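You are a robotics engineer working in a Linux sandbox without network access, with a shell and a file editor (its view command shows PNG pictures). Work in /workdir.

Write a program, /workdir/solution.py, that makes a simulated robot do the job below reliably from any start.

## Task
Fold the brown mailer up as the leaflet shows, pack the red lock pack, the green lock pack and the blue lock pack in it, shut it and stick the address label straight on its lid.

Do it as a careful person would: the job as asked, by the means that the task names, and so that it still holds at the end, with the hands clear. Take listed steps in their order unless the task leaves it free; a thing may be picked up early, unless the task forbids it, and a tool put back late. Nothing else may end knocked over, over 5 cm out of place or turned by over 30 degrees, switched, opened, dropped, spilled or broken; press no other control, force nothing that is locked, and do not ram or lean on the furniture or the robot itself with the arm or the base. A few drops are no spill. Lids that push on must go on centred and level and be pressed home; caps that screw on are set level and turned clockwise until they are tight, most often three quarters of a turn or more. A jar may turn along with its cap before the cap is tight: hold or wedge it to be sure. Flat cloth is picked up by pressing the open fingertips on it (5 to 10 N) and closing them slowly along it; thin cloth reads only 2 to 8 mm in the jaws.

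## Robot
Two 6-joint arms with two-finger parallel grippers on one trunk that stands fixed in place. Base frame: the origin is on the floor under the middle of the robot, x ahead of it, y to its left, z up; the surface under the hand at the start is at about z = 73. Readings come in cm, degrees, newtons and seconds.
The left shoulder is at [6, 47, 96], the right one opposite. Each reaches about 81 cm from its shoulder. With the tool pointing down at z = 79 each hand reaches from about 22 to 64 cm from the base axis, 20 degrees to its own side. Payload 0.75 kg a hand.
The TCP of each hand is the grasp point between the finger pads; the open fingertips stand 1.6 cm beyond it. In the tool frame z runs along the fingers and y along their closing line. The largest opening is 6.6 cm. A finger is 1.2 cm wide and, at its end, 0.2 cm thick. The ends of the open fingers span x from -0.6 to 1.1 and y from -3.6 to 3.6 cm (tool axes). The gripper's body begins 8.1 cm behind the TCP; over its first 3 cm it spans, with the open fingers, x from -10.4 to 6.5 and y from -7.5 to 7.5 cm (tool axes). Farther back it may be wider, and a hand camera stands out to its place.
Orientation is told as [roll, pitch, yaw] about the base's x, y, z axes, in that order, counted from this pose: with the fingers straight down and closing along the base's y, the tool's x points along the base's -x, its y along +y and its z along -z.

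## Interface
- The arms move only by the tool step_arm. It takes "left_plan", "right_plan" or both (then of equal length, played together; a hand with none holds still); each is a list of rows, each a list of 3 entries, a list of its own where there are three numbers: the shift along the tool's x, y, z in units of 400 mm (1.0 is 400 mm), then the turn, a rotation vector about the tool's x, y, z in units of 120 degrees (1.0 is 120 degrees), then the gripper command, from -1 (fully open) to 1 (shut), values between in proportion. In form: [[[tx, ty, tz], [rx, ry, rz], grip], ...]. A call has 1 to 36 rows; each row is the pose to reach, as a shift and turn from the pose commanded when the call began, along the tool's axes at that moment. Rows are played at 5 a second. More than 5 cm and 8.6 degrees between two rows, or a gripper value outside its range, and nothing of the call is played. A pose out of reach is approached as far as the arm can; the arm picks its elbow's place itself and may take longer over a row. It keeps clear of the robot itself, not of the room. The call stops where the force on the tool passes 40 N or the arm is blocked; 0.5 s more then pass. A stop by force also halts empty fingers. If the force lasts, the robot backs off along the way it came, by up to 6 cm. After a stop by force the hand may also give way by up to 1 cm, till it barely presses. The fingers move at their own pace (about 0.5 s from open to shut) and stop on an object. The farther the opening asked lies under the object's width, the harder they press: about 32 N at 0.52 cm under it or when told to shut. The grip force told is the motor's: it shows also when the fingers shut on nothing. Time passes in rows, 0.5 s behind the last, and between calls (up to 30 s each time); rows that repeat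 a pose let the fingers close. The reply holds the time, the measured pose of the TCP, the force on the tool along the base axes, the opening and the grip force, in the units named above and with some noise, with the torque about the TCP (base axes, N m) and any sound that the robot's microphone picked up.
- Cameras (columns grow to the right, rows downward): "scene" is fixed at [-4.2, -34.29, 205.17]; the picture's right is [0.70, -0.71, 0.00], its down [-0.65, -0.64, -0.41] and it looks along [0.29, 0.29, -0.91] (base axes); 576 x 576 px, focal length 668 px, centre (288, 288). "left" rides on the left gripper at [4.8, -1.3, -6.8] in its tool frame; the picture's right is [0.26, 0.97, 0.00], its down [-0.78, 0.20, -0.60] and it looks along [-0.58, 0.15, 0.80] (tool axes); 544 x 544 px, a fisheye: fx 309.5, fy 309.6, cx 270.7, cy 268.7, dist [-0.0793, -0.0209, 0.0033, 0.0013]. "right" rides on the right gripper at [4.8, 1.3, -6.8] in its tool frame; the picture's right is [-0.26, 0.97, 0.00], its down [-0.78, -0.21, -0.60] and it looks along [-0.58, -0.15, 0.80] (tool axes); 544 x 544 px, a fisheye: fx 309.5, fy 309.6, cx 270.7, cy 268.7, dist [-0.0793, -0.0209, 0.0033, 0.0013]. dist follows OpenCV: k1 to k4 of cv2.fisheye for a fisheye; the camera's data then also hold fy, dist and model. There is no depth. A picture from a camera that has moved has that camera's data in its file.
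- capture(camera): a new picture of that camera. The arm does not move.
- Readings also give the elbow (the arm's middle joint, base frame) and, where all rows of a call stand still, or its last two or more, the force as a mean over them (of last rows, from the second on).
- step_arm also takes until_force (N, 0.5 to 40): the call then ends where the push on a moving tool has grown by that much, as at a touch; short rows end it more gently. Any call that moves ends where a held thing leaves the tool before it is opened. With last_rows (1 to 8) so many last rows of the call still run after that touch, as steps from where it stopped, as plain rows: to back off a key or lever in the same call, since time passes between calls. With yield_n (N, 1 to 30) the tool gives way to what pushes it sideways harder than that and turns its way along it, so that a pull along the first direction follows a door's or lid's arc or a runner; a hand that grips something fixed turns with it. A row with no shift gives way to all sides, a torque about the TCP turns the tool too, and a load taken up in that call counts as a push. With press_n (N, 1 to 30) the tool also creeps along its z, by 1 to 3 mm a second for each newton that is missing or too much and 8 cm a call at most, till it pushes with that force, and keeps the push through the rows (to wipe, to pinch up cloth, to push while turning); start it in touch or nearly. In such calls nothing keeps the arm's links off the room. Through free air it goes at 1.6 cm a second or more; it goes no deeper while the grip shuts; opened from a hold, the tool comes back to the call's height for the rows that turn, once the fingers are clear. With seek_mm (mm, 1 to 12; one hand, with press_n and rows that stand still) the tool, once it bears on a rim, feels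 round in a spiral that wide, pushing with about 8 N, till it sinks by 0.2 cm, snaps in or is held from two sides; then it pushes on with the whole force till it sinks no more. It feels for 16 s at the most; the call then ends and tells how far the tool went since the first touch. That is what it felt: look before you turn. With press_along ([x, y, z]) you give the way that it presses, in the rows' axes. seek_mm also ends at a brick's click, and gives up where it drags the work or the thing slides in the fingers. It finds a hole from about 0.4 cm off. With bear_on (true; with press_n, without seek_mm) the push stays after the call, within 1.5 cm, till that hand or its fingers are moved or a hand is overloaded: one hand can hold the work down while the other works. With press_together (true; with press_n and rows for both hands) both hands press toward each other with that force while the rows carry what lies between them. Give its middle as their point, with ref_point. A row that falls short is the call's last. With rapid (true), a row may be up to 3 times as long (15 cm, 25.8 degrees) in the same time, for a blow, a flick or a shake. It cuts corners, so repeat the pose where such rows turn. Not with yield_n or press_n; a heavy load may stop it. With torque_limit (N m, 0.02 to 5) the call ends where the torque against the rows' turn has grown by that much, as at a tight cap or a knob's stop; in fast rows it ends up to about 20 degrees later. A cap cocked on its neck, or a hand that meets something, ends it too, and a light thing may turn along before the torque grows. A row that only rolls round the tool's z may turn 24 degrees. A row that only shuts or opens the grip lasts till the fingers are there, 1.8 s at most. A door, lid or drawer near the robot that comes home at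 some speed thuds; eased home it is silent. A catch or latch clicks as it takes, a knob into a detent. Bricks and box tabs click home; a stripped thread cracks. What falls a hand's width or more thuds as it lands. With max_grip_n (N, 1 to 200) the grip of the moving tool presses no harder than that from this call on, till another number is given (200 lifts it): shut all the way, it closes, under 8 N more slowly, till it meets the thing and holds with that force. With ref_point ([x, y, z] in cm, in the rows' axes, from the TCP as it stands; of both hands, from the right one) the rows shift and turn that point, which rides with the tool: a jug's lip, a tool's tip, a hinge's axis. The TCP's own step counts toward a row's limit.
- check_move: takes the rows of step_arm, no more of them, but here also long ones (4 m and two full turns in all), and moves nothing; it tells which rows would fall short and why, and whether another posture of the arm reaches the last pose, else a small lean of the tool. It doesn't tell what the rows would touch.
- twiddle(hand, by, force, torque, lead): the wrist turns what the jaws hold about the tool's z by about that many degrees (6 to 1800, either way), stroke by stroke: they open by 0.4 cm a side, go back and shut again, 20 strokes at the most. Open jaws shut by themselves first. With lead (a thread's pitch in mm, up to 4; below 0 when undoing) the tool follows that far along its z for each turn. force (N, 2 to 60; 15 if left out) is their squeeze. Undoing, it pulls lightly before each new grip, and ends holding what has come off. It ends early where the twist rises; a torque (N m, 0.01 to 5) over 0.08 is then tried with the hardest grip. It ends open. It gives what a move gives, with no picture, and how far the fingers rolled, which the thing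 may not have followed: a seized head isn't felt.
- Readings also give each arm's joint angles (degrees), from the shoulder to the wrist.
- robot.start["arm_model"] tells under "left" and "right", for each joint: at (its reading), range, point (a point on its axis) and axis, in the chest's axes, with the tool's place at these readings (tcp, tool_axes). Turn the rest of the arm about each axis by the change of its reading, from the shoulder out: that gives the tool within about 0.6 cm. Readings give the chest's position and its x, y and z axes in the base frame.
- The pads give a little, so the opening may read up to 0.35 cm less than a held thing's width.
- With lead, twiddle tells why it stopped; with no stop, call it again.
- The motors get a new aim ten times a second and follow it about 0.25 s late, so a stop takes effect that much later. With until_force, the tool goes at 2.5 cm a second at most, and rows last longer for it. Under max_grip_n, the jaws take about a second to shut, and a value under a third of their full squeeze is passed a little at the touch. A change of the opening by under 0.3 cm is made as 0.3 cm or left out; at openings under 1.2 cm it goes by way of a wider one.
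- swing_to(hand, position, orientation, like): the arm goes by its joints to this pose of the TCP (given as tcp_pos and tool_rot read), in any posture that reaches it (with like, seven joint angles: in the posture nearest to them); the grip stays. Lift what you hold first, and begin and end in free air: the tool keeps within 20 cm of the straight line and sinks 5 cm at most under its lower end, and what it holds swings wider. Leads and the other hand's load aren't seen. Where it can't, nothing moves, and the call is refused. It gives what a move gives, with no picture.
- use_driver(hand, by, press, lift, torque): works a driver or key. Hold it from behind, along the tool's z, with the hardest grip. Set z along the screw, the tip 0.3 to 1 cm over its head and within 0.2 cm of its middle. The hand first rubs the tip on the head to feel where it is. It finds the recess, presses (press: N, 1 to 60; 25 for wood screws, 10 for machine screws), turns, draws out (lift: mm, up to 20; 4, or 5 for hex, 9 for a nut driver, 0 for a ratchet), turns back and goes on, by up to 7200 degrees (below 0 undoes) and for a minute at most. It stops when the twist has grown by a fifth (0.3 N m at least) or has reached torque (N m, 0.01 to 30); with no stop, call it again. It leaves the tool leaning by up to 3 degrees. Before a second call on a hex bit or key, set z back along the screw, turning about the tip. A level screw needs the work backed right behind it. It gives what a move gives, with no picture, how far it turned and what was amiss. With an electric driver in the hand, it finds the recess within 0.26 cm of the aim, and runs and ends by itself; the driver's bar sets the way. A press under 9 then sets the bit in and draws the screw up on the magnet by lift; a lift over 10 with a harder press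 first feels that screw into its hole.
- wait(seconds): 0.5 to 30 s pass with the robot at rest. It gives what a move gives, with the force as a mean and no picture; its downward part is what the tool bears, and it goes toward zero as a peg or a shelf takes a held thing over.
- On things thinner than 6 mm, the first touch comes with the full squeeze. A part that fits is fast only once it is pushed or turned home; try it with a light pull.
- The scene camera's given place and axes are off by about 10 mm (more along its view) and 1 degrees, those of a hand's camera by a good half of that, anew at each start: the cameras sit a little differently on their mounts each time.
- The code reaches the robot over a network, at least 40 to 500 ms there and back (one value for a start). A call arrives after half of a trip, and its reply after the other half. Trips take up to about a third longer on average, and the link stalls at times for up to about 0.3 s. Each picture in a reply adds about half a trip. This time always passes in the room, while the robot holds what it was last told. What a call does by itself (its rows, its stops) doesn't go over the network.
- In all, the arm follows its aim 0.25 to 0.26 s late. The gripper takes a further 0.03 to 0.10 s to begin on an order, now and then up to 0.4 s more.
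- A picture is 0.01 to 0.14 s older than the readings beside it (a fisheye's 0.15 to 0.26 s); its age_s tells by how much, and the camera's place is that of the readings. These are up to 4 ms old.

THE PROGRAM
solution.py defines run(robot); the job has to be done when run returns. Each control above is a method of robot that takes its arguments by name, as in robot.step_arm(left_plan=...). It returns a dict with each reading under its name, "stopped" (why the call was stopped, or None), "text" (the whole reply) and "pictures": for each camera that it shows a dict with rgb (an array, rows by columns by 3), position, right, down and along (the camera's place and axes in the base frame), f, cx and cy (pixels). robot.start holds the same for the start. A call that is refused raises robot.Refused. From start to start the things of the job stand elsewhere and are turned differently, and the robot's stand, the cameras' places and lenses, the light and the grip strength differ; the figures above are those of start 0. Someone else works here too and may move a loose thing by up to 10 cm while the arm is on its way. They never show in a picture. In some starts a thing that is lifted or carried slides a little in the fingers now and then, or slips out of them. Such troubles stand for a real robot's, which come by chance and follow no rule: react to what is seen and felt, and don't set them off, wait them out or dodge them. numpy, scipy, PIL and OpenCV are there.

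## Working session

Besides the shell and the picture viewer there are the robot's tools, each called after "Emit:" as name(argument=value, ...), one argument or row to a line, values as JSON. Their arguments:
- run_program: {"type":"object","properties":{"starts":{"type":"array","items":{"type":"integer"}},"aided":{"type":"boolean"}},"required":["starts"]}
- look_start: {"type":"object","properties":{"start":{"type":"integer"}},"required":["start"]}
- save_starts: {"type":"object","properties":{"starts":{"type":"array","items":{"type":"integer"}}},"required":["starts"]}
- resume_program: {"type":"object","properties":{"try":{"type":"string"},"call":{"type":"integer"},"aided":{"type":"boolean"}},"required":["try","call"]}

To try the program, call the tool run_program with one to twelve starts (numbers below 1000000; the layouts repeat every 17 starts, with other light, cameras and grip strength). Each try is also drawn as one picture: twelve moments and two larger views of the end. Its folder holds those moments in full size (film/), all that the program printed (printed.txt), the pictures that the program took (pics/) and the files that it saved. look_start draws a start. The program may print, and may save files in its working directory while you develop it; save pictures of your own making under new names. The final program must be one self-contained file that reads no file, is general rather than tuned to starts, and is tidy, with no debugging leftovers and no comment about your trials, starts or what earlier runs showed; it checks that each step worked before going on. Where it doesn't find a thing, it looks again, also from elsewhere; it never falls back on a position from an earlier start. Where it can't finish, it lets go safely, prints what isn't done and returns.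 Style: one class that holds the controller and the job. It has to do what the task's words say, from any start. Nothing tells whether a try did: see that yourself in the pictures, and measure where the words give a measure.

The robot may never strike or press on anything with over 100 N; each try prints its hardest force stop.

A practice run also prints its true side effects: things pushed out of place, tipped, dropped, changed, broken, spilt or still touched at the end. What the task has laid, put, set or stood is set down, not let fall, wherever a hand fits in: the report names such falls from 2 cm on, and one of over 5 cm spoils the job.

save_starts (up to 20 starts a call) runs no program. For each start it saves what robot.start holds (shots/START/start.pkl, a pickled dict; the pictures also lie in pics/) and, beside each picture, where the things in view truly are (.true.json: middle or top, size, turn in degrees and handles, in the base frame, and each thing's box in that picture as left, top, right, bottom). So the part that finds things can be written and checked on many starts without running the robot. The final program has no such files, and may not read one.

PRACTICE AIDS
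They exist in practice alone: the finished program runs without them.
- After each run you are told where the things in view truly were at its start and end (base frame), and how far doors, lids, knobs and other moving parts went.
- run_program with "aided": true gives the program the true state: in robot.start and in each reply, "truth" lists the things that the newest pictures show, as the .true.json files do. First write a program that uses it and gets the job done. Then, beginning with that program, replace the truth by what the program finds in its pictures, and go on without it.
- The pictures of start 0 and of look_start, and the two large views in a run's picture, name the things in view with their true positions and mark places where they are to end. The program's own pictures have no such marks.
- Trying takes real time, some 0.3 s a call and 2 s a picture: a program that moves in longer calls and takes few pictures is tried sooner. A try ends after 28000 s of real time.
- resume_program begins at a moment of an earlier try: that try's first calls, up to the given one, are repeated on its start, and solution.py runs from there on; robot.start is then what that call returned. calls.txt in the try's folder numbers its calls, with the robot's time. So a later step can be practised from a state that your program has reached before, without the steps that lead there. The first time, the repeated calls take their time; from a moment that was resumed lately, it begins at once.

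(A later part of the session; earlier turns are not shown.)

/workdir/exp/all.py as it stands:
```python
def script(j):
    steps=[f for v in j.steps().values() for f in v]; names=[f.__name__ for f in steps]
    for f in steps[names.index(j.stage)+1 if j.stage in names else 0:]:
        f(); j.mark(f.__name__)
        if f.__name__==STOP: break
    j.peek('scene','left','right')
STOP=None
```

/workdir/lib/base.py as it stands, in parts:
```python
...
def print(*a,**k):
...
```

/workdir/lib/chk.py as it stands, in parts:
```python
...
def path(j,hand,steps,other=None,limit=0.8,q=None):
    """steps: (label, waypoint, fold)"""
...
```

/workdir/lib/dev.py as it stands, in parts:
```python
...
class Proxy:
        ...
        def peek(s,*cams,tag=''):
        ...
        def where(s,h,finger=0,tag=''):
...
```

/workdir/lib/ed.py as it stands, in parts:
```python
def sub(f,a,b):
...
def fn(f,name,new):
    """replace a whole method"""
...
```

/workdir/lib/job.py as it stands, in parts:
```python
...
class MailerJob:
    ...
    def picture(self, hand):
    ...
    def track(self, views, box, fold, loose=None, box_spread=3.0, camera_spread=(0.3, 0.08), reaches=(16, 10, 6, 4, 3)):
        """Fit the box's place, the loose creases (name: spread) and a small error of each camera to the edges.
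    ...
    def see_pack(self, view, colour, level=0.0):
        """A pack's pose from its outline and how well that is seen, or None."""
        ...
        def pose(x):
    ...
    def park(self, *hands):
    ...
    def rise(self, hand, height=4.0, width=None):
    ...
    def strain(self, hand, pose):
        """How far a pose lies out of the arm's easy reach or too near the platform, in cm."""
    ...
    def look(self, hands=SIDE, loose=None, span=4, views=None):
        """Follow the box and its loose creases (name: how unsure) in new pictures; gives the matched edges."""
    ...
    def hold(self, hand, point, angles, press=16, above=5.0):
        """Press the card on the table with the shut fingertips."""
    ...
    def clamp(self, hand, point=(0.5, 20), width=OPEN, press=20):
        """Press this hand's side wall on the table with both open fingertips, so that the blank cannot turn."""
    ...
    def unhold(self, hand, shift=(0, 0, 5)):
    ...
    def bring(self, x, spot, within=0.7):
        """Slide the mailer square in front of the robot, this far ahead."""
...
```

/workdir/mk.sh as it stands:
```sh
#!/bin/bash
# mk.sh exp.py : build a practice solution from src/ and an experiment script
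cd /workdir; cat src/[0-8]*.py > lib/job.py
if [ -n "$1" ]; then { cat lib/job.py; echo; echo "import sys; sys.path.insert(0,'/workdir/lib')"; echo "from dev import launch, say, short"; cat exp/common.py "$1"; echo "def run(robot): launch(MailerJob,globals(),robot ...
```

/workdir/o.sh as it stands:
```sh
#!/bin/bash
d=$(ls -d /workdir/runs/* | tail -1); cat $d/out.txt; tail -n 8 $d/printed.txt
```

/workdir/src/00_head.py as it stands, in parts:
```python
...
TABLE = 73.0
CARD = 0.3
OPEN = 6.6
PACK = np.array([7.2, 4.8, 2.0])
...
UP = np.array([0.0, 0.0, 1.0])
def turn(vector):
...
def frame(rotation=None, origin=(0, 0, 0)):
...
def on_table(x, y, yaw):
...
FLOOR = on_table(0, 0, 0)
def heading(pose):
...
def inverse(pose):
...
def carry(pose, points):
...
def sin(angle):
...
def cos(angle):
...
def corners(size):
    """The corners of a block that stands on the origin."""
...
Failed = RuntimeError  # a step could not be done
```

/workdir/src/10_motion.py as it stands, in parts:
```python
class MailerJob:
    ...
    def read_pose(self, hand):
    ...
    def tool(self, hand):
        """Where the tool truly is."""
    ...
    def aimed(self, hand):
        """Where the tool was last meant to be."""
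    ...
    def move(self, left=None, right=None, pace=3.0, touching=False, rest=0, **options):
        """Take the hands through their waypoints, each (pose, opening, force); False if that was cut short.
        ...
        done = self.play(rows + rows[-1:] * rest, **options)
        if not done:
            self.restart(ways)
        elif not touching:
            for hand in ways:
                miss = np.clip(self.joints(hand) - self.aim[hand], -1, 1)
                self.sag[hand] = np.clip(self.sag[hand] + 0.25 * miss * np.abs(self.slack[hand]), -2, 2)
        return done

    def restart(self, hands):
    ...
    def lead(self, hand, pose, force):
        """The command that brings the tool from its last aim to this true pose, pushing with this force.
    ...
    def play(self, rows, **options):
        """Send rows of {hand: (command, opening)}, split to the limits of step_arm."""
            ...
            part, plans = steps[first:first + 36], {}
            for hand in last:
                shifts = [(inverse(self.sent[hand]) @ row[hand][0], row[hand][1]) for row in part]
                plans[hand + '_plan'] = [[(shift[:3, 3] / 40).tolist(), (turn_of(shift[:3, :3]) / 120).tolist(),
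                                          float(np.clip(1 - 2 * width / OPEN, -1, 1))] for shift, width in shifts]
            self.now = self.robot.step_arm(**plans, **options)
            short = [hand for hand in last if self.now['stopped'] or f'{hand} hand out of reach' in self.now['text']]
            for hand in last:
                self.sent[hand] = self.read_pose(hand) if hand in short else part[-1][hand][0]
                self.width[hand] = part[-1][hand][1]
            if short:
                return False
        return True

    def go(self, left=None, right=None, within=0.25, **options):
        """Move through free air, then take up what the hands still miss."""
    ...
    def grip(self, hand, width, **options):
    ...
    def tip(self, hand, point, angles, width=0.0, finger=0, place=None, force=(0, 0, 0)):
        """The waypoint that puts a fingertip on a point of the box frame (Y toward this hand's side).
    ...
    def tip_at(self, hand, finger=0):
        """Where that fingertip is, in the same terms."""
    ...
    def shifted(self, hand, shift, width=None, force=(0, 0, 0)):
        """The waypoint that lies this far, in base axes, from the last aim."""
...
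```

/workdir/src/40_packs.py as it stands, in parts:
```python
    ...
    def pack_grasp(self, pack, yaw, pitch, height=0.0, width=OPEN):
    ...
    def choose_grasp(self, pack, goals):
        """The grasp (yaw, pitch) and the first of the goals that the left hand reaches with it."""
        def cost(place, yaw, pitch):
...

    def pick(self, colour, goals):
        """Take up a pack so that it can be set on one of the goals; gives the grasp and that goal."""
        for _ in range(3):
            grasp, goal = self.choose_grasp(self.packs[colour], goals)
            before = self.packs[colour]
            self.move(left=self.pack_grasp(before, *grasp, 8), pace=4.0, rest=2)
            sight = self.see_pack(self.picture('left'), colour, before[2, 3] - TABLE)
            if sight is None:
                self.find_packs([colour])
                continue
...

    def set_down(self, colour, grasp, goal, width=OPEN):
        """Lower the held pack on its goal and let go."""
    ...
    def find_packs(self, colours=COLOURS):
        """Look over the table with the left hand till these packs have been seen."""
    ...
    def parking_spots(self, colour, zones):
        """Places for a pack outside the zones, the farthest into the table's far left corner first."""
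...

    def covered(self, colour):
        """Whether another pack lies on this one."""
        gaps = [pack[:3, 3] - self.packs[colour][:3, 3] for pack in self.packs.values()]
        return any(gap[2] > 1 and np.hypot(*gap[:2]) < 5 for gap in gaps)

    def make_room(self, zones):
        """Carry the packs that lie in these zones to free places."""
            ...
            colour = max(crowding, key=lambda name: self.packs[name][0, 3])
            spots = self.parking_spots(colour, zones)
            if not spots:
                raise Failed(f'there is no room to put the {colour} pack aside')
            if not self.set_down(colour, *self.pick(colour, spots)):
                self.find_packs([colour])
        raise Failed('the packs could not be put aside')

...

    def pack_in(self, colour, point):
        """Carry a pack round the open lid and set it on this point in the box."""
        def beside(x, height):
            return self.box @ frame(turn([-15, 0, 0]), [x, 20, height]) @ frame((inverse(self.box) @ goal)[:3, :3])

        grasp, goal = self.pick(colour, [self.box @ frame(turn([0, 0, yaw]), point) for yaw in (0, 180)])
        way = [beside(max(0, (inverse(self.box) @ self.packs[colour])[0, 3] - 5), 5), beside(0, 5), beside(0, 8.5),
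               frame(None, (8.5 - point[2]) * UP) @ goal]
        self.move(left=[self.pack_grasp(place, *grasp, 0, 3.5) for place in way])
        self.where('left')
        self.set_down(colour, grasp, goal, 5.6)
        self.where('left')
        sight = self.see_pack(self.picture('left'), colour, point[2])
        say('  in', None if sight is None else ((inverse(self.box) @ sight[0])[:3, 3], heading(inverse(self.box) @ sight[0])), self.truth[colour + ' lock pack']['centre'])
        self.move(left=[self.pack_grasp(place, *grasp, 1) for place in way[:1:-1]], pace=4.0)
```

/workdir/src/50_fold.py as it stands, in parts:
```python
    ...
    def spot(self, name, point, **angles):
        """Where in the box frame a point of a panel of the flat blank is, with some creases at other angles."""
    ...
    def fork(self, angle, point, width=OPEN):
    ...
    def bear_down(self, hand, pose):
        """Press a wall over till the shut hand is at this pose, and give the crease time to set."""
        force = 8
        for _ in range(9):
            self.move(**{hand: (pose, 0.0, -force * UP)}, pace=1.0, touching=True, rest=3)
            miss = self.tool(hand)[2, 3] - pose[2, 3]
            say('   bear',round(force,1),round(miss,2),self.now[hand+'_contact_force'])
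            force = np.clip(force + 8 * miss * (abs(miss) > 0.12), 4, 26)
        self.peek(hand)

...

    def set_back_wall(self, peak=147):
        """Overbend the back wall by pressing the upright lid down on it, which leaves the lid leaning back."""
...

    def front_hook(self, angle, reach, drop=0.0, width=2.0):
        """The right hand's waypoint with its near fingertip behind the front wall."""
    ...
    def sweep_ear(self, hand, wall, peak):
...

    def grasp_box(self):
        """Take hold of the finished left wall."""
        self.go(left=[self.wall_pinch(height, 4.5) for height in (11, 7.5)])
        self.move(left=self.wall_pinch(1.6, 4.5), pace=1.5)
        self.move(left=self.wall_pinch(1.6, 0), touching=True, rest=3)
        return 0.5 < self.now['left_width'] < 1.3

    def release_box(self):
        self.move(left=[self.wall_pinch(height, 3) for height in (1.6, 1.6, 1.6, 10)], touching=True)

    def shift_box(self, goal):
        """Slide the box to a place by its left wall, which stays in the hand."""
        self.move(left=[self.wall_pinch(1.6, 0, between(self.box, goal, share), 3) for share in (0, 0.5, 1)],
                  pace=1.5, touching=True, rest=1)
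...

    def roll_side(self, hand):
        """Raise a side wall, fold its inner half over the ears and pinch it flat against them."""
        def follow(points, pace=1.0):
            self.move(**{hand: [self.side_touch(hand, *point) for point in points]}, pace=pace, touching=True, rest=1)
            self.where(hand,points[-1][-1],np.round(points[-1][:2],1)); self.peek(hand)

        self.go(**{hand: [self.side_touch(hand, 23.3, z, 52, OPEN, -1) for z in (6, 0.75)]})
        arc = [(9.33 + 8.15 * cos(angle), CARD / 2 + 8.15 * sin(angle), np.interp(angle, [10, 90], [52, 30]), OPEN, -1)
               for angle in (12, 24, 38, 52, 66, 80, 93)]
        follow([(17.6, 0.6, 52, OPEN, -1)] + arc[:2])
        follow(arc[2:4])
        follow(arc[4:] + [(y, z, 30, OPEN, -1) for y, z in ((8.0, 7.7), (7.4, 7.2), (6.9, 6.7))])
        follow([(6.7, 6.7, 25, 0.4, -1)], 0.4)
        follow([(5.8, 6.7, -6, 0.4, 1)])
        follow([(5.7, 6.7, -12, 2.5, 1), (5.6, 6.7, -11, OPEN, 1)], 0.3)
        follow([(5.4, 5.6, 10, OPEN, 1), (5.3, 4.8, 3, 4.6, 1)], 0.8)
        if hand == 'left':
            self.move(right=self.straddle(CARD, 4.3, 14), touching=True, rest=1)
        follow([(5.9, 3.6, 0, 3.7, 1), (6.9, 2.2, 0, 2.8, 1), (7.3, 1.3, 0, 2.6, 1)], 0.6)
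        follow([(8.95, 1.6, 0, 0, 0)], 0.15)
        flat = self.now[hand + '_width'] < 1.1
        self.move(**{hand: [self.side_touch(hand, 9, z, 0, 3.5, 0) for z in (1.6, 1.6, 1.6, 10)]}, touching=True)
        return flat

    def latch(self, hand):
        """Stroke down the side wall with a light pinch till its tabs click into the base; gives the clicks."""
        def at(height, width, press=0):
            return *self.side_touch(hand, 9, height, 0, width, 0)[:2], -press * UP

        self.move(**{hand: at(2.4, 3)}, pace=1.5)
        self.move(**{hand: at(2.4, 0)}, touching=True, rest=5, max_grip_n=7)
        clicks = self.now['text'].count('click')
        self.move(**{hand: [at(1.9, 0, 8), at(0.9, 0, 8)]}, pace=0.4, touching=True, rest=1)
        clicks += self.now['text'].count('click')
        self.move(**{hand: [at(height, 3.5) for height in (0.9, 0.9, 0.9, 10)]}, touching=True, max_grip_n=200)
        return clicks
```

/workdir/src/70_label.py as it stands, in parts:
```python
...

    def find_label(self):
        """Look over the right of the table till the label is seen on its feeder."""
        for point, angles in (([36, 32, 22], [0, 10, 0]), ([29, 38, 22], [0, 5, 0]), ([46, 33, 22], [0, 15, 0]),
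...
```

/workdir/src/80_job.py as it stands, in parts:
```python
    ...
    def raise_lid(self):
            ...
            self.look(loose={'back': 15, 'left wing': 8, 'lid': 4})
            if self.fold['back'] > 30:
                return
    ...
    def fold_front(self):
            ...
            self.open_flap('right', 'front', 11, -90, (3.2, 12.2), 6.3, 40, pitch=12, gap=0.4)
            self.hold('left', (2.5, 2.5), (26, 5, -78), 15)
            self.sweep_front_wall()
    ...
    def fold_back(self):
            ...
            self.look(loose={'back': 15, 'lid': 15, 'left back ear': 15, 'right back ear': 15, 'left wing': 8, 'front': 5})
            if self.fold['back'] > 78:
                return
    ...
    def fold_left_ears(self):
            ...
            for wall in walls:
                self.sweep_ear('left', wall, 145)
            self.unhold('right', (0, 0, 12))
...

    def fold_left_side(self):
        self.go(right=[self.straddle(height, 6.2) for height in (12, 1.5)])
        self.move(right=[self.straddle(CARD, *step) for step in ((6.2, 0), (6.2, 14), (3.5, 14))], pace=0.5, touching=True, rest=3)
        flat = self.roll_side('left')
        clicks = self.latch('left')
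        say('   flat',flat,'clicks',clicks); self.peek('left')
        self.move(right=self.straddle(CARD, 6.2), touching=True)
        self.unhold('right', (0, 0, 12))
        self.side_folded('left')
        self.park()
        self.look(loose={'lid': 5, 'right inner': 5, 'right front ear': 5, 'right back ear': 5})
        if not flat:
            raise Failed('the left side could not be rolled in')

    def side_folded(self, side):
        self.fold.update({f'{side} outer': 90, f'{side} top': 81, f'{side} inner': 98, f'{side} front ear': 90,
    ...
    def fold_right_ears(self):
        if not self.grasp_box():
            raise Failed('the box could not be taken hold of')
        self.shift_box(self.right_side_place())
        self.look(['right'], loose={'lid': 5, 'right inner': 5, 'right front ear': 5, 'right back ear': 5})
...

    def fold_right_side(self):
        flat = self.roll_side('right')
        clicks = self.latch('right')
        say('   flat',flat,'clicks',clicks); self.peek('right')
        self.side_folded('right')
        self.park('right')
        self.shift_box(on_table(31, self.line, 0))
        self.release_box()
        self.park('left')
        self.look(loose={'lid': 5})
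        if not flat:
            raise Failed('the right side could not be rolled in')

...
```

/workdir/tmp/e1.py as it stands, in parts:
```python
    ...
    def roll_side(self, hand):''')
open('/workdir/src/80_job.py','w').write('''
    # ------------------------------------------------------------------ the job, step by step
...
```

```bash
cd /workdir; cat lib/ed.py; python3 - <<'E'
import sys; sys.path.insert(0,'lib')
from ed import *
M='src/10_motion.py'
sub(M,'''        if not done:
            self.restart(ways)
        elif not touching:''','''        if not done:
            holding = {hand: (self.aimed(hand), self.width[hand], 0.8 * self.force[hand])
                       for hand in SIDE if hand not in ways and self.force[hand].any()}
            self.restart(SIDE)
            if holding:
                self.move(**holding, touching=True)
        elif not touching:''')
sub(M,'''            short = [hand for hand in last if self.now['stopped'] or f'{hand} hand out of reach' in self.now['text']]
            for hand in last:
                self.sent[hand] = self.read_pose(hand) if hand in short else part[-1][hand][0]
                self.width[hand] = part[-1][hand][1]
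            if short:
                return False
        return True
''','''            for hand in last:
                self.sent[hand], self.width[hand] = part[-1][hand]
                if f'{hand} hand out of reach' in self.now['text']:
                    self.restart([hand])
                    self.sent[hand] = self.lead(hand, self.tool(hand), np.zeros(3))
            if self.now['stopped']:  # a stop takes the commands of both hands back to where they are
                self.sent = {hand: self.read_pose(hand) for hand in SIDE}
            if self.now['stopped'] or 'out of reach' in self.now['text']:
                return False
        return True
''')
F='src/50_fold.py'
sub(F,"def set_back_wall(self, peak=147):","def set_back_wall(self, peak):")
sub(F,'''        force = 8
        for _ in range(9):
            self.move(**{hand: (pose, 0.0, -force * UP)}, pace=1.0, touching=True, rest=3)
            miss = self.tool(hand)[2, 3] - pose[2, 3]
            say('   bear',round(force,1),round(miss,2),self.now[hand+'_contact_force'])
            force = np.clip(force + 8 * miss * (abs(miss) > 0.12), 4, 26)
''','''        force = 10
        for _ in range(5):
            self.move(**{hand: (pose, 0.0, -force * UP)}, pace=1.0, touching=True, rest=3)
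            miss = self.tool(hand)[2, 3] - pose[2, 3]
            say('   bear',round(force,1),round(miss,2),self.now[hand+'_contact_force'])
            force = np.clip(force + 8 * miss * (abs(miss) > 0.12), 4, 23)
        self.now = self.robot.wait(seconds=14)
''')
sub(F,'''    def front_hook(self''','''    def right_back_wall(self):
        """Push the back wall upright again, with a finger low behind the lid."""
        def at(angle, y=7.0, off=0.0):
            return self.fork(angle, [15.5, y, -off])

        rest = self.fold['back']
        self.go(left=[at(rest, 18, off) for off in (-1, 2.2)])
        self.move(left=[at(rest, 7, 2.2), at(rest), at(92), at(101)], pace=1.2, touching=True, rest=8)
        self.peek('left'); self.where('left',-1)
        self.move(left=[at(rest, 7, 1.5), at(rest, 19, 1.5)], pace=2.0, touching=True)
        self.fold['back'] = min(rest + 5, 90)

    def front_hook(self''')
fn(F,'roll_side','''    def roll_side(self, hand):
        """Raise a side wall, fold its inner half over the ears and pinch it flat against them; whether it lies flat."""
        def follow(points, pace=1.0):
            done = self.move(**{hand: [self.side_touch(hand, *point) for point in points]}, pace=pace, touching=True, rest=1)
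            self.where(hand,points[-1][-1],np.round(points[-1][:2],1))
            return done

        if self.fold[f'{hand} outer'] < 25:
            self.go(**{hand: [self.side_touch(hand, 23.3, z, 52, OPEN, -1) for z in (6, 0.75)]})
            arc = [(9.33 + 8.15 * cos(angle), CARD / 2 + 8.15 * sin(angle), np.interp(angle, [10, 90], [52, 30]), OPEN, -1)
                   for angle in (12, 24, 38, 52, 66, 80, 93)]
            follow([(17.6, 0.6, 52, OPEN, -1)] + arc + [(y, z, 30, OPEN, -1) for y, z in ((8.0, 7.7), (7.4, 7.2), (6.9, 6.7))])
            self.peek(hand)
            follow([(6.7, 6.7, 25, 0.4, -1)], 0.4)
            follow([(5.8, 6.7, -6, 0.4, 1)])
            follow([(5.7, 6.7, -12, 2.5, 1), (5.6, 6.7, -11, OPEN, 1)], 0.3)
        else:
            _, y, z = self.spot(f'{hand} inner', [0, SIDE[hand] * 19.5, 0]) * SIDE[hand]
            z = abs(z)
            self.go(**{hand: [self.side_touch(hand, y + off, z + off, 35, OPEN, 1) for off in (5, 1.5)]})
            follow([(y - 0.3, z - 0.5, 35, OPEN, 1), (y / 2 + 2.6, z / 2 + 3.0, 24, OPEN, 1), (5.6, 6.3, 12, OPEN, 1)])
        follow([(5.4, 5.6, 10, OPEN, 1), (5.3, 4.8, 3, 4.6, 1)], 0.8)
        self.peek(hand)
        if hand == 'left':
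            self.move(right=self.straddle(CARD, 4.3, 14), touching=True, rest=1)
        flat = (follow([(5.9, 3.6, 0, 3.7, 1), (6.9, 2.2, 0, 2.8, 1), (7.3, 1.3, 0, 2.6, 1)], 0.6)
                and self.tip_at(hand)[2] < 2.6 and follow([(8.95, 1.6, 0, 0, 0)], 0.15) and self.now[hand + '_width'] < 1.15)
        self.peek(hand)
        if flat:
            self.move(**{hand: [self.side_touch(hand, 9, z, 0, 3.5, 0) for z in (1.6, 1.6, 1.6, 10)]}, touching=True)
        else:
            self.move(**{hand: [self.side_touch(hand, y, z, lean, OPEN, 1)
                                for y, z, lean in ((5.4, 5.6, 10), (6, 7, 15), (10, 11, 30), (12, 15, 30))]}, pace=1.2, touching=True)
        return flat
''')
J='src/80_job.py'
sub(J,"if self.fold['back'] > 30:","if self.fold['back'] > 27:")
sub(J,"self.hold('left', (2.5, 2.5), (26, 5, -78), 15)","self.hold('left', (3.5, 3.6), (26, 5, -78), 15)")
sub(J,'''        for _ in range(3):
            self.bring(37.5, (1, 18.5), 1.5)
            self.clamp('right')
            self.set_back_wall()''','''        for peak, least in ((157, 84), (163, 82), (168, 78)):
            self.bring(37.5, (1, 18.5), 1.5)
            self.clamp('right')
            self.set_back_wall(peak)''')
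sub(J,"if self.fold['back'] > 78:","if self.fold['back'] > least:")
sub(J,"self.sweep_ear('left', wall, 145)","self.sweep_ear('left', wall, 150)")
fn(J,'fold_left_side','''    def fold_left_side(self):
        for _ in range(3):
            self.go(right=[self.straddle(height, 6.2) for height in (12, 1.5)])
            self.move(right=[self.straddle(CARD, *step) for step in ((6.2, 0), (6.2, 14), (3.5, 14))],
                      pace=0.5, touching=True, rest=3)
            if self.fold['back'] < 87:
                self.right_back_wall()
            clicks = self.roll_side('left') and self.latch('left')
            self.move(right=self.straddle(CARD, 6.2), touching=True)
            self.unhold('right', (0, 0, 12))
            self.park()
            if self.side_holds('left', clicks, SIDE):
                return
        raise Failed('the left side could not be rolled in')
''')
fn(J,'side_folded','''    def side_holds(self, side, clicks, hands):
        """See whether a side that was rolled in has stayed so or has sprung back."""
        def state(*angles):
            return {**self.fold, **{f'{side} {part}': angle for part, angle in
                                    zip(('outer', 'top', 'inner', 'front ear', 'back ear'), (*angles, 87, 87))}}

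        views = [self.picture(hand) for hand in hands]
        latched, sprung = {**state(90, 81, 98), 'front': 90, 'back': 89}, state(50, 35, 65)
        fits = [self.track(views, self.box, fold, {'lid': 5})[3]['good'].mean() for fold in (latched, sprung)]
        holds = fits[0] + 0.03 * min(clicks, 2) > fits[1]
        say('   side',side,'clicks',clicks,np.round(fits,2))
        self.fold = latched if holds else sprung
        loose = {'lid': 5, 'right inner': 5, 'right front ear': 5, 'right back ear': 5} if side == 'left' else {'lid': 5}
        if not holds:
            loose.update({f'{side} outer': 12, f'{side} inner': 8, 'back': 5})
        self.look(hands, loose, views=views)
        return holds
''')
fn(J,'fold_right_side','''    def fold_right_side(self):
        for _ in range(3):
            clicks = self.roll_side('right') and self.latch('right')
            self.park('right')
            if self.side_holds('right', clicks, ['right']):
                self.shift_box(on_table(31, self.line, 0))
                self.release_box()
                self.park()
                self.look(loose={'lid': 5})
                return
        raise Failed('the right side could not be rolled in')
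''')
sub(J,'''        if not self.grasp_box():
            raise Failed('the box could not be taken hold of')
''','''        self.grasp_box()
''')
fn(F,'grasp_box','''    def grasp_box(self):
        """Take hold of the finished left wall."""
        for _ in range(3):
            self.go(left=[self.wall_pinch(height, 4.5) for height in (11, 7.5)])
            if self.move(left=self.wall_pinch(1.6, 4.5), pace=1.5):
                self.move(left=self.wall_pinch(1.6, 0), touching=True, rest=3)
                if 0.5 < self.now['left_width'] < 1.3:
                    return
            self.move(left=[self.shifted('left', z * UP, 4.5) for z in (0.1, 10)], touching=True)
            self.park()
            self.look()
        raise Failed('the box could not be taken hold of')
''')
P='src/40_packs.py'
sub(P,'''        """The grasp (yaw, pitch) and the first of the goals that the left hand reaches with it."""''','''        """The grasp (yaw, pitch) and the first of the goals that the left hand reaches with it."""''')
sub(P,'''            grasp, goal = self.choose_grasp(self.packs[colour], goals)
            before = self.packs[colour]
''','''            grasp, goal = self.choose_grasp(self.packs[colour], goals)
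            before = self.packs[colour]
            if self.strain('left', self.pack_grasp(before, *grasp)[0]) > 0.6:
                self.draw_out(colour)
                continue
''')
sub(P,'''        for _ in range(3):
            grasp, goal''','''        for _ in range(6):
            grasp, goal''')
sub(P,'''    def pick(self''','''    def draw_out(self, colour):
        """Slide a pack that the jaws cannot get at toward the middle of the arm's reach, under the shut fingertips."""
        def at(point, angles, force=(0, 0, 0)):
            return self.tip('left', point, angles, place=FLOOR, force=force)

        top = self.packs[colour][:3, 3] + (PACK[2] - TABLE) * UP
        way = np.array([np.sign(42 - top[0]), 0, 0])
        angles = min(([0, ahead, spin] for spin in (0, 90) for ahead in (-15, 15, -25, 25, -35, 35)),
                     key=lambda angles: round(self.strain('left', at(top, angles)[0]), 1))
        self.move(left=[at(top + z * UP, angles) for z in (8, 1)])
        self.move(left=[at(top, angles), at(top, angles, -8 * UP), at(top + 6.5 * way, angles, 3 * way - 8 * UP)],
                  pace=1.0, touching=True)
        self.unhold('left', 8 * UP)
        self.find_packs([colour])

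    def pick(self''')
fn(P,'set_down','''    def set_down(self, colour, grasp, goal, way=(), width=OPEN):
        """Carry the held pack by way of some places, lower it on its goal and let go; whether it was held till then."""
        def held():
            return self.now['left_width'] > PACK[1] - 0.6

        way = [self.pack_grasp(place, *grasp, 0, 3.5) for place in way] + [self.pack_grasp(goal, *grasp, 2.6, 3.5)]
        for _ in range(2):
            if self.go(left=way) or not held():
                break
            way = way[-1:]
        done = held()
        if done:
            self.move(left=self.pack_grasp(goal, *grasp, -0.1, 3.5), pace=1.0, touching=True)
            done, self.packs[colour] = held(), goal
        self.grip('left', width)
        self.rise('left', 7)
        return done
''')
sub(P,'''            if not self.set_down(colour, *self.pick(colour, spots)):
                self.find_packs([colour])
        raise''','''            self.put_aside(colour, spots)
        raise''')
sub(P,'''    def make_room(self''','''    def put_aside(self, colour, spots):
        if not spots:
            raise Failed(f'there is no room to put the {colour} pack aside')
        if not self.set_down(colour, *self.pick(colour, spots)):
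            self.find_packs([colour])

    def make_room(self''')
sub(P,'''            spots = self.parking_spots(colour, zones)
            if not spots:
                raise Failed(f'there is no room to put the {colour} pack aside')
            self.put_aside(colour, spots)''','''            self.put_aside(colour, self.parking_spots(colour, zones))''')
fn(P,'covered','''    def covered(self, colour):
        """The pack that lies on this one, if any."""
        gaps = {name: pack[:3, 3] - self.packs[colour][:3, 3] for name, pack in self.packs.items()}
        return next((name for name, gap in gaps.items() if gap[2] > 1 and np.hypot(*gap[:2]) < 5), None)
''')
fn(P,'pack_in','''    def pack_in(self, colour, point):
        """Carry a pack round the open lid and set it on this point in the box."""
        def beside(x, height):
            return self.box @ frame(turn([-15, 0, 0]), [x, 20, height]) @ frame((inverse(self.box) @ goal)[:3, :3])

        zone = carry(self.box, [[x, y, 0] for x in (-20, 17) for y in (-30, 17)])
        for _ in range(4):
            cover = self.covered(colour)
            if cover:
                self.put_aside(cover, self.parking_spots(cover, [zone]))
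            grasp, goal = self.pick(colour, [self.box @ frame(turn([0, 0, yaw]), point) for yaw in (0, 180)])
            way = [beside(max(0, (inverse(self.box) @ self.packs[colour])[0, 3] - 5), 5), beside(0, 5), beside(0, 8.5),
                   frame(None, (8.5 - point[2]) * UP) @ goal]
            if not self.set_down(colour, grasp, goal, way, 5.6):
                self.move(left=[self.shifted('left', 4 * UP), self.pack_grasp(way[-1], *grasp, 1)])
            self.play([{'left': (self.sent['left'], OPEN)}] * 2)
            sight = self.see_pack(self.picture('left'), colour, point[2])
            say('  in', None if sight is None else ((inverse(self.box) @ sight[0])[:3, 3], heading(inverse(self.box) @ sight[0])))
            self.move(left=[self.pack_grasp(place, *grasp, 1) for place in way[:1:-1]], pace=4.0)
            if sight and (np.abs(carry(inverse(self.box) @ sight[0], corners(PACK))[:, :2]) < [6.2, 8.8]).all():
                self.packs[colour] = sight[0]
                return
            self.find_packs([colour])
        raise Failed(f'the {colour} pack could not be put in the box')
''')
E
./mk.sh exp/all.py; grep -n "def slide_shut_box" src/*; grep -ln "slide_shut\|def slide" exp/*; tail -30 exp/e45.py
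```

```text
def sub(f,a,b):
    f='/workdir/src/'+f.split('/')[-1]; s=open(f).read(); assert s.count(a)==1,(f,s.count(a),a); open(f,'w').write(s.replace(a,b))
def fn(f,name,new):
    """replace a whole method"""
    import re
    f='/workdir/src/'+f.split('/')[-1]; s=open(f).read()
    m=re.search(r'(    @staticmethod\n)?    def '+name+r'\(.*?(?=\n    def |\n    @|\n    # ---|\Z)',s,re.S); assert m,name
    open(f,'w').write(s[:m.start()]+(new.strip('\n')+'\n' if new else '')+s[m.end()+(0 if new else 1):])
exp/e45.py
def script(j):
    j.fold['lid']=91
    j.slide_shut_box(on_table(39,j.line,0)); j.park(); j.look(); j.mark('slid')
    l=j.truth['address label']; P=on_table(*l['centre'][:2],l['yaw']+90)
    j.move(right=j.label_pinch(P,-7,16,65,4))
    j.peel_label(P,65); j.mark('peeled')
    j.lay_label(); j.park(); lab(j); j.mark('labelled')
```

```bash
cd /workdir; grep -rn -A12 "def slide_shut_box" tmp/src_0 runs/090_start4/*.py 2>/dev/null | head -20; ls runs/090_start4; python3 - <<'E'
import sys,re; sys.path.insert(0,'lib')
s=open('lib/job.py').read()
defs=set(re.findall(r'def (\w+)',s)); used=set(re.findall(r'self\.(\w+)\(',s))
print('undefined',used-defs); print('unused',[d for d in defs if len(re.findall(r'\b'+d+r'\b',s))<2])
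E
```

```text
tmp/src_0/70_label.py:12:    def slide_shut_box(self, goal):
tmp/src_0/70_label.py-13-        """Slide the shut mailer under two fingertips."""
tmp/src_0/70_label.py-14-        def at(share, height=0.0, press=0.0):
tmp/src_0/70_label.py-15-            pose, width, force = self.tip('left', [0, 0, 6.6 + height], [22, 0, 90], OPEN, place=between(self.box, goal, share))
tmp/src_0/70_label.py-16-            return pose, width, press * (0.35 * unit(goal[:3, 3] - self.box[:3, 3]) * (share > 0) - UP)
tmp/src_0/70_label.py-17-
tmp/src_0/70_label.py-18-        self.move(left=[at(0, 5), at(0, 1)])
tmp/src_0/70_label.py-19-        self.move(left=[at(0), at(0, 0, 9)] + [at(share, 0, 9) for share in (0.05, 0.5, 1)], pace=1.0, touching=True)
tmp/src_0/70_label.py-20-        self.box = goal
tmp/src_0/70_label.py-21-        self.unhold('left')
tmp/src_0/70_label.py-22-
tmp/src_0/70_label.py-23-    def peel_label(self, place, tilt):
tmp/src_0/70_label.py-24-        """Scoop up the label's free end, pinch it and peel it off the feeder."""
--
runs/090_start4/solution.py:1300:    def slide_shut_box(self, goal):
runs/090_start4/solution.py-1301-        """Slide the shut mailer under two fingertips."""
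runs/090_start4/solution.py-1302-        def at(share, height=0.0, press=0.0):
runs/090_start4/solution.py-1303-            pose, width, force = self.tip('left', [0, 0, 6.6 + height], [22, 0, 90], OPEN, place=between(self.box, goal, share))
runs/090_start4/solution.py-1304-            return pose, width, press * (0.35 * unit(goal[:3, 3] - self.box[:3, 3]) * (share > 0) - UP)
runs/090_start4/solution.py-1305-
calls.txt
film
film.png
log.pkl
marks.pkl
out.txt
pics
printed.txt
solution.py
trace.pkl
undefined {'peek', 'where', 'slide_shut_box'}
unused ['__init__']
```

```bash
cd /workdir; python3 - <<'E'
import sys; sys.path.insert(0,'lib')
from ed import *
old=open('tmp/src_0/70_label.py').read().split('\n')[11:22]
sub('70_label.py','    def find_label(self):','\n'.join(old)+'\n    def find_label(self):')
E
./mk.sh exp/all.py
```

```text
(no output)
```

Emit:
resume_program(
  try="091_start1",
  call=136,
  aided=true,
)

```text
start 1: the program ran to its end; ended at 894 s after 288 calls; force stops 0; side effects: order box is still touched; picture: runs/093_start1/film.png
truly, at the start (base frame, cm): brown mailer middle [25.8, 3.1, 73.1], turned -69.0 degrees; red lock pack middle [43.1, 15.8, 74.3], turned -174.0 degrees; brown mailer inside top [26.2, 3.2, 73.3], turned -69.0 degrees; green lock pack middle [31.3, 27.7, 74.0], turned -151.0 degrees; blue lock pack middle [52.3, 27.6, 74.0], turned 166.0 degrees; address label middle [26.6, -35.8, 80.5], turned -93.0 degrees; brown mailer right outer wall middle [30.4, -8.5, 73.1], turned to -0.0 degrees (shut 90.0, open 0.0); brown mailer right wall top middle [31.7, -11.8, 73.1], turned to -0.0 degrees (shut 90.0, open 0.0); brown mailer right front ear middle [21.8, -11.0, 73.1], turned to -0.0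 degrees (shut 90.0, open 0.0); brown mailer right inner wall middle [32.9, -15.0, 73.1], turned to -0.0 degrees (shut 90.0, open 0.0); brown mailer right back ear middle [38.4, -4.5, 73.1], turned to 0.0 degrees (shut 90.0, open 0.0); brown mailer front wall middle [17.4, -0.2, 73.1], turned to 0.0 degrees (shut 90.0, open 0.0); brown mailer left lid wing middle [38.8, 19.5, 73.1], turned to 0.0 degrees (shut 90.0, open 0.0); brown mailer back wall middle [34.3, 6.4, 73.1], turned to -0.0 degrees (shut 90.0, open 0.0); brown mailer tuck flap middle [50.5, 12.7, 73.1], turned to 0.0 degrees (shut 90.0, open 0.0); brown mailer lid middle [42.5, 9.6, 73.1], turned to -0.0 degrees (shut 90.0, open 0.0)
truly, at the end (base frame, cm): brown mailer middle [22.4, -13.8, 76.7], turned -89.0 degrees; red lock pack middle [24.7, -17.5, 76.5], turned 97.0 degrees; brown mailer inside top [22.8, -13.8, 76.6], turned -89.0 degrees; green lock pack middle [24.8, -11.3, 76.3], turned 91.0 degrees; blue lock pack middle [26.1, -14.4, 77.9], turned -89.0 degrees; address label middle [26.6, -35.8, 80.5], turned -93.0 degrees; brown mailer tuck flap middle [37.6, -13.4, 89.7], turned to 51.0 degrees (shut 90.0, open 0.0); brown mailer lid middle [34.6, -13.5, 82.5], turned to -0.6 degrees (shut 90.0, open 0.0); brown mailer right lid wing middle [34.9, -24.0, 82.6], turned to 1.7 degrees (shut 90.0, open 0.0); brown mailer right wall top middle [26.5, -22.7, 81.8], turned to 79.5 degrees (shut 90.0, open 0.0); brown mailer right inner wall middle [24.6, -22.4, 79.3], turned to 99.7 degrees (shut 90.0, open 0.0); brown mailer right outer wall middle [24.6, -23.1, 79.2], turned to 89.6 degrees (shut 90.0, open 0.0); brown mailer front wall middle [19.6, -13.9, 82.8], turned to 89.6 degrees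 (shut 90.0, open 0.0); brown mailer left lid wing middle [34.2, -3.0, 82.7], turned to 5.0 degrees (shut 90.0, open 0.0); brown mailer left wall top middle [26.0, -4.7, 81.7], turned to 80.8 degrees (shut 90.0, open 0.0); brown mailer back wall middle [29.1, -13.6, 75.6], turned to 88.9 degrees (shut 90.0, open 0.0)
truly, parts that move: brown mailer right outer wall turns from 90 (shut) to 0 (open) degrees: -0 at the start, -0.7 to 90.4 on the way, 89.6 at the end; brown mailer right wall top turns from 90 (shut) to 0 (open) degrees: -0 at the start, -4.3 to 97.9 on the way, 79.5 at the end; brown mailer right front ear turns from 90 (shut) to 0 (open) degrees: -0 at the start, -51.3 to 152.4 on the way, 89.5 at the end; brown mailer right inner wall turns from 90 (shut) to 0 (open) degrees: -0 at the start, -0.1 to 109.9 on the way, 99.7 at the end; brown mailer right back ear turns from 90 (shut) to 0 (open) degrees: 0 at the start, -49.3 to 140.9 on the way, 89.5 at the end; brown mailer front wall turns from 90 (shut) to 0 (open) degrees: 0 at the start, 0 to 152.8 on the way, 89.6 at the end; brown mailer left lid wing turns from 90 (shut) to 0 (open) degrees: 0 at the start, 0 to 42.4 on the way, 5 at the end; brown mailer back wall turns from 90 (shut) to 0 (open) degrees: -0 at the start, -0.1 to 109.5 on the way, 88.9 at the end
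```

```bash
cd /workdir; ./o.sh | cut -c1-230
```

```text
resumed 0.01 091_start1 fold_front
   clamp right [0.28 0.33] 0.4 [np.float64(0.27), np.float64(0.37)] [-12.3, -9.0, 27.3] [-0.02, -0.96, -0.22]
   ?143 {'l leaflet': 0.3}
   l tip [ 5.94  7.33 12.21] miss [ 0.48  0.3  -0.23] F [-7.  4.  2.] w 0.22
  pic0 : Lwing 6, Router 1, lid 6, Rfront ear -27, back 85 | box 37.4 0.9 73.3 -2.0 tilt 1
   bear 10 0.89 [-9.6, 10.4, 26.9]
   bear 17.1 0.47 [-5.2, 7.5, 30.5]
   bear 20.9 0.16 [-4.6, 6.1, 30.8]
   bear 22.2 -0.11 [-4.5, 5.3, 28.9]
   bear 22.2 -0.46 [-4.4, 3.2, 24.6]
  pic1 : Lwing 3, Lback ear -78, Lfront ear -27, lid -60, front 91, Ltop 1 | box 37.8 0.8 73.1 -2.0 tilt 0
  look3 [37.7  0.9] -2.5 err [-0.1  0.  -0.5] good 736/825 back 94/None lid -28/-28 Lback ear -44/-44 Rback ear -45/-44 Lwing 11/11 front 91/None
== fold_back @162 t=379.0
   roll 44 True 5.71
  look5 [37.9  0.4] -3.0 err [-0.1  0.1  0. ] good 735/813 Linner 16/18 back 93/None
   roll 44 True 5.83
  look7 [38.  1.] -1.9 err [-0.1  0.1  0.1] good 741/804 Rinner 12/13 back 92/None
   roll 44 True 5.66
  look9 [38.2  1.3] -1.7 err [-0.   0.1  0.3] good 728/798 Rinner 19/19 back 91/None
== open_sides @197 t=455.2
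   clamp right [0.27 0.28] 0.2 [np.float64(0.25), np.float64(0.27)] [-6.2, -6.1, 24.0] [0.09, -0.05, -0.09]
  pic11 : Lfront ear 151, Rtop 1, Rinner 19, Rfront ear -27, front 83, Rback ear -44, back 91 | box 38.3 1.4 73.1 -2.0 tilt 0
  pic13 : Lback ear 147, Rtop 1, Rinner 19, Lfront ear 86, Rfront ear -27, back 86, Rback ear -44 | box 38.3 1.4 73.1 -1.0 tilt 0
  look15 [38.2  1.4] -1.6 err [-0.1  0.  -0.6] good 752/814 Lfront ear 69/70 Lback ear 80/81 front 82/None back 84/None lid -29/None Linner 17/18
== fold_left_ears @216 t=502.1
  pic16 : Lwing 14, Rfront ear -22, front 92, lid -17, Lback ear 81, Rtop 1, back 92, Lfront ear 70 | box 37.9 1.7 73.1 0.0 tilt 0
   l tip [6.52 7.59 9.37] miss [ 0.68  0.52 -0.08] F [10. -3. -6.] w 6.6
  [6.9 6.7] l tip [-0.25  7.35  6.86] miss [0.54 0.44 0.17] F [-4.  7.  6.] w 6.6
  pic17 : Linner 36, Ltop 62, Rfront ear -11, front 89, Router 1, Louter 90, Lfront ear 90, Lback ear 90, back 84, Rtop 1 | box 38.2 1.8 73.1 -1.0 tilt 0
  [6.7 6.7] l tip [-0.63  6.97  6.7 ] miss [ 0.17  0.28 -0.01] F [ 3. -1.  4.] w 0.34
  [5.8 6.7] l tip [-0.66  5.86  6.69] miss [ 0.13  0.03 -0.01] F [-6. 10.  2.] w 0.36
  [5.6 6.7] l tip [-0.74  5.78  6.76] miss [0.08 0.16 0.08] F [  7. -11.  -2.] w 6.6
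  [5.3 4.8] l tip [-0.65  5.35  4.89] miss [0.15 0.06 0.07] F [-5.  7.  3.] w 4.61
  pic18 : Ltop 78, Linner 41, Louter 90, Lfront ear 90, Lback ear 90, Rfront ear -11, front 90, Router 1, back 85, Rtop 1 | box 38.2 1.8 73.1 -1.0 tilt 0
  [7.3 1.3] l tip [-0.74  7.11  1.68] miss [ 0.05 -0.16  0.37] F [-0. -2.  9.] w 2.64
  [9.  1.6] l tip [-0.49  9.27  1.69] miss [0.32 0.3  0.09] F [ 2. -3. -6.] w 0.82
  pic19 : Louter 90, Linner 110, Lfront ear 90, Ltop 70, Lback ear 90, Rfront ear -11, front 90, Rtop 1, back 85 | box 38.4 1.5 73.2 -2.0 tilt 0
   !239 [557.3] heard: click, click
   side left clicks 2 [0.88 0.65]
  look21 [38.7  1.5] -2.1 err  good 635/730 lid -33/None Rinner 20/None Rfront ear -28/None Rback ear -45/None
== fold_left_side @246 t=571.6
  look22 [35.9  7.9] -0.6 err [-0.  -0.1  0.4] good 303/373 lid -33/-32 Rinner 21/None Rfront ear -27/-11 Rback ear -45/None
   ?254 {'r platform': 1.3}
   ?255 {'r platform': 0.7}
  pic24 : Lfront ear 90, Louter 90, Linner 100, Rfront ear 152, Ltop 81, Lback ear 90, front 89, Rtop 1, back 88 | box 36.1 8.2 73.3 0.0 tilt 1
   ?260 {'r reach': 0.4}
  pic26 : Lfront ear 90, Louter 90, Linner 100, Rback ear 141, Ltop 81, Lback ear 90, Rfront ear 84, back 88 | box 36.3 8.3 73.4 1.0 tilt 0
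   ?263 {'r reach': 0.6}
  look27 [36.1  8. ] 0.3 err [-0.1 -0.2  0.3] good 318/348 Rfront ear 84/84 Rback ear 78/None lid -32/-32 Rinner 21/None
== fold_right_ears @266 t=613.2
  [6.9 6.7] r tip [0.19 7.16 7.37] miss [ 0.98 -0.28  0.68] F [-5. -9.  8.] w 6.6
  pic28 : Lfront ear 90, Louter 90, Linner 100, Rinner 41, Ltop 80, Rtop 35, Lback ear 90, Router 90, Rfront ear 90, Rback ear 90 | box 36.8 8.7 73.3 2.0 tilt 1
  [6.7 6.7] r tip [-0.21  6.56  7.69] miss [0.56 0.14 0.99] F [ 6.  9. -0.] w 0.46
  [5.8 6.7] r tip [-0.33  5.7   7.28] miss [0.45 0.04 0.58] F [ -7. -16.   2.] w 0.5
  [5.6 6.7] r tip [-0.34  5.34  7.28] miss [0.42 0.25 0.55] F [ 9. 18. -1.] w 6.58
  [5.3 4.8] r tip [-0.37  5.26  5.33] miss [0.41 0.02 0.49] F [ -6. -11.   4.] w 4.61
  pic29 : Lfront ear 90, Rtop 71, Louter 90, Linner 100, Rinner 47, Router 89, Ltop 80, Rfront ear 90, Rback ear 89, Lback ear 90 | box 36.3 8.3 73.4 1.0 tilt 1
  [7.3 1.3] r tip [-0.7   6.71  1.95] miss [0.08 0.57 0.63] F [1. 5. 6.] w 2.59
  [9.  1.6] r tip [-0.42  8.65  2.17] miss [0.35 0.29 0.57] F [ 4.  7. -4.] w 0.82
  pic30 : Rinner 109, Router 90, Lfront ear 90, Louter 90, Linner 100, Rfront ear 90, Rtop 71, Rback ear 90, Ltop 80, Lback ear 90 | box 36.3 8.2 73.4 1.0 tilt 1
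   !283 [647.5] heard: click, click
   side right clicks 2 [0.87 0.78]
  look31 [36.   7.7] 0.1 err  good 269/305 lid -32/None
  look33 [31.2  0.7] 0.7 err [-0.3  0.  -0.3] good 602/666 lid -33/None
== fold_right_side @292 t=663.2
   ?297 {'l leaflet': 0.1}
   ?310 {'l leaflet': 0.1}
  in (array([ 0.9 , -2.88,  0.3 ]), np.float64(-0.87638069854282))
  in (array([0.63, 2.86, 0.3 ]), np.float64(179.83326449895858))
  in (array([ 0.1 , -0.02,  2.3 ]), np.float64(178.98950590059576))
  look42 [31.2  0.5] 1.3 err [-0.3  0.  -0.7] good 557/677 lid -32/None
== pack @354 t=775.0
   !358 [783.2] stopped in row 10 (left hand): the held thing left the tool; the commanded pose is now the measured one
   !360 [792.2] stopped in row 7 (left hand): the held thing left the tool; the commanded pose is now the measured one
  pic43 : tuck 6, Lwing 10, lid 8, Ltop 80, Lback ear 90, Linner 100, Louter 90, back 90, front 89 | box 30.9 1.0 73.2 -6.0 tilt 0
   r tip [ 6.04 -0.22 21.12] miss [0. 0. 0.] F [1. 3. 2.] w 0.0
  pic44 : tuck 14, Lwing 9, lid 15, Ltop 80, Lback ear 90, Linner 100, Louter 90, back 91, front 89 | box 30.4 1.0 73.3 -12.0 tilt 1
   r tip [ 1.63 -0.06 21.1 ] miss [0.21 0.05 0.49] F [ 7. 10. -0.] w 0.0
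  pic45 : tuck 42, Lwing 7, lid 15, Ltop 80, Lback ear 90, Linner 100, Louter 90, back 91, Rtop 80 | box 30.8 1.2 73.2 -12.0 tilt 0
   r tip [ 2.71  0.01 17.81] miss [ 0.79 -0.03  1.45] F [-1. -3. 15.] w 0.0
   !367 [804.0] stopped in row 12 (left hand): the held thing left the tool; the commanded pose is now the measured one
  pic46 : Lwing 13, Rwing 8, lid 3, Ltop 80, tuck 19, Lback ear 90, Linner 100, Louter 90, Rtop 80, Rback ear 90 | box 29.7 1.8 73.2 -13.0 tilt 0
  pic47 : Lwing 13, Rwing 2, lid -1, tuck 19, Ltop 80, Lback ear 90, Rtop 80, Linner 100, back 91, Louter 90 | box 29.6 1.4 73.1 -9.0 tilt 0
  pic48 : Lwing 13, Rwing 2, lid -1, tuck 19, Ltop 80, Lback ear 90, Rtop 80, back 91, Linner 100, Rback ear 90 | box 29.9 1.1 73.1 -6.0 tilt 0
   r tip [ 5.99  4.4  12.89] miss [ 0.09 -0.19 -0.05] F [-6. -4.  3.] w 0.0
  pic49 : Lwing 17, lid 5, Rwing 2, tuck 19, Ltop 80, back 91, Lback ear 90, Rtop 80, Rback ear 90, Linner 100 | box 27.8 -1.8 73.1 3.0 tilt 0
  pic50 : Lwing 16, lid 5, Rwing 2, tuck 19, back 91, Ltop 80, Lback ear 90, Rtop 80, Rback ear 90, Linner 100 | box 27.8 -1.8 73.1 3.0 tilt 0
  pic51 : Lwing 16, lid 5, Rwing 2, tuck 19, back 91, Ltop 80, Lback ear 90, Rtop 80, Rback ear 90, Linner 100 | box 27.8 -1.8 73.1 3.0 tilt 0
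   l tip [ 5.97  4.2  12.89] miss [ 0.07 -0.   -0.06] F [-6.  4.  3.] w 0.0
  look53 [26.4 -2. ] -3.7 err [0.1 0.1 0.3] good 258/377 lid 83/4 tuck 65/19 Lwing 100/16 Rwing 100/2
== crease_lid @386 t=830.5
   !387 [833.9] right hand out of reach, approached as far as the arm can: row 14 (row 14: the arm would meet the robot's body; short by 1.8 cm and 7.0 degrees)
   ?387 {'r platform': 3.0}
   !388 [835.6] right hand out of reach, approached as far as the arm can: row 5 (row 5: the arm would meet the robot's body; short by 0.6 cm and 0.0 degrees)
   ?388 {'r platform': 1.9}
  pic54 : Rtop 80, Router 90, Rinner 100, Rwing 2, front 90, Lwing 16, lid 4, back 91, tuck 19, Ltop 80 | box 26.3 -2.1 73.1 -4.0 tilt 0
   r tip [-6.91 10.76  8.57] miss [0. 0. 0.] F [-2. -7.  3.] w 0.0
   ?390 {'r platform': 0.7}
  pic55 : front 90, tuck 88, lid 23, Rtop 80, Lfront ear 90, Rinner 100, Ltop 80, Router 90, Linner 100, Louter 90 | box 29.1 -2.2 73.1 -1.0 tilt 0
   r tip [-3.66 -0.01  6.13] miss [-0.38  0.06 -1.05] F [-1.  3.  6.] w 0.0
  look57 [28.9 -2.2] -0.4 err [-0.2  0.1 -0.4] good 297/546 lid -5/-4 tuck 45/43
   ?397 {'l reach': 4.2, 'l table': 0.7, 'l leaflet': 0.4}
   ?398 {'l reach': 3.4, 'l table': 0.5}
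   ?400 {'l reach': 3.1, 'l table': 0.4}
   l tip [ 5.88  0.19 12.07] miss [ 0.07  0.02 -0.  ] F [ 3. -2.  2.] w 6.29
   l tip [5.99 0.69 5.6 ] miss [ 0.07  0.02 -0.  ] F [ 3. -2.  2.] w 6.29
   r tip [ 1.32  0.32 15.17] miss [ 0.83 -0.32 -0.57] F [2. 0. 4.] w 0.0
  pic58 : Lwing 5, Ltop 80, Lback ear 90, lid -6, Linner 100, Louter 90, tuck 43, back 90, front 90, Rtop 80 | box 22.5 -13.2 77.0 4.0 tilt 42
   ?403 {'l reach': 3.1, 'l table': 0.4}
   r tip [ 3.26  0.2  16.7 ] miss [ 0.95 -0.21 -0.55] F [ -8. -10.   0.] w 0.0
  pic59 : Lwing 5, Ltop 80, Lback ear 90, Louter 90, Linner 100, lid -6, tuck 43, back 90, front 90, Rtop 80 | box 22.5 -13.2 77.0 4.0 tilt 42
   ?405 {'l reach': 2.8}
  -2.1563385190927296 r tip [ 3.26  0.24 15.43] miss [ 0.88 -0.25 -0.53] F [1. 2. 5.] w 0.0
   l tip [ 4.65 -0.24 11.77] miss [-0.96 -0.43 -0.26] F [-9.  7.  6.] w 6.29
  pic60 : Lwing 5, Ltop 80, Lback ear 90, lid -6, Louter 90, Linner 100, tuck 43, back 90, front 90, Rtop 80 | box 22.5 -13.2 77.0 4.0 tilt 42
  60 r tip [-2.41 -0.05  8.44] miss [1.97 0.01 0.34] F [ 4.  3. 13.] w 0.0
   l tip [0.81 0.04 8.85] miss [-0.79 -0.01 -0.5 ] F [11. -9. -8.] w 6.29
  pic61 : Ltop 80, Lwing 5, Linner 100, Louter 90, Lback ear 90, lid -6, front 90, back 90, tuck 43, Rtop 80 | box 22.7 -13.2 77.2 5.0 tilt 41
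   ?409 {'r platform': 0.7}
  68 r tip [-1.91 -0.43  8.05] miss [2.61 0.38 1.34] F [ 6.  2. 20.] w 0.0
   l tip [0.56 0.11 8.25] miss [-0.63  0.05 -0.52] F [10. -9. -7.] w 6.29
  pic62 : Ltop 81, Lwing 5, Louter 90, Linner 98, Lback ear 90, lid -6, back 90, front 90, tuck 43, Rtop 80 | box 22.7 -13.2 77.2 6.0 tilt 41
   ?411 {'r platform': 0.5}
  pic63 : Ltop 81, Lwing 5, Louter 90, Linner 98, Lback ear 90, front 90, lid -4, back 90, tuck 43, Rtop 80 | box 21.9 -13.6 76.9 0.0 tilt 41
   r tip [-2.63 -0.31  6.73] miss [0.66 0.28 0.02] F [ 6.  8. 22.] w 0.0
  pic64 : Ltop 81, Louter 90, Linner 98, Lback ear 90, Lwing 5, back 88, front 90, lid -16, tuck 92, Rinner 100 | box 22.5 -13.5 76.2 0.0 tilt 32
   poor look 0.14342629482071714
   poor look 0.233201581027668
   poor look 0.23983739837398374
Traceback (most recent call last):
  File "/workdir/lib/dev.py", line 93, in launch
    try: script(j)
         ~~~~~~^^^
  File "solution.py", line 1820, in script
    f(); j.mark(f.__name__)
    ~^^
  File "solution.py", line 1780, in shut
    self.look(loose={'lid': 12})
    ~~~~~~~~~^^^^^^^^^^^^^^^^^^^
  File "/workdir/lib/dev.py", line 78, in look
    n=len(s.log); e=super().look(hands,loose,span,views); b=s.truth.get('brown mailer'); T={}
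                    ~~~~~~~~~~~~^^^^^^^^^^^^^^^^^^^^^^^^
  File "solution.py", line 878, in look
    raise Failed('the mailer was lost from sight')
RuntimeError: the mailer was lost from sight

end @424 t=894.2
```

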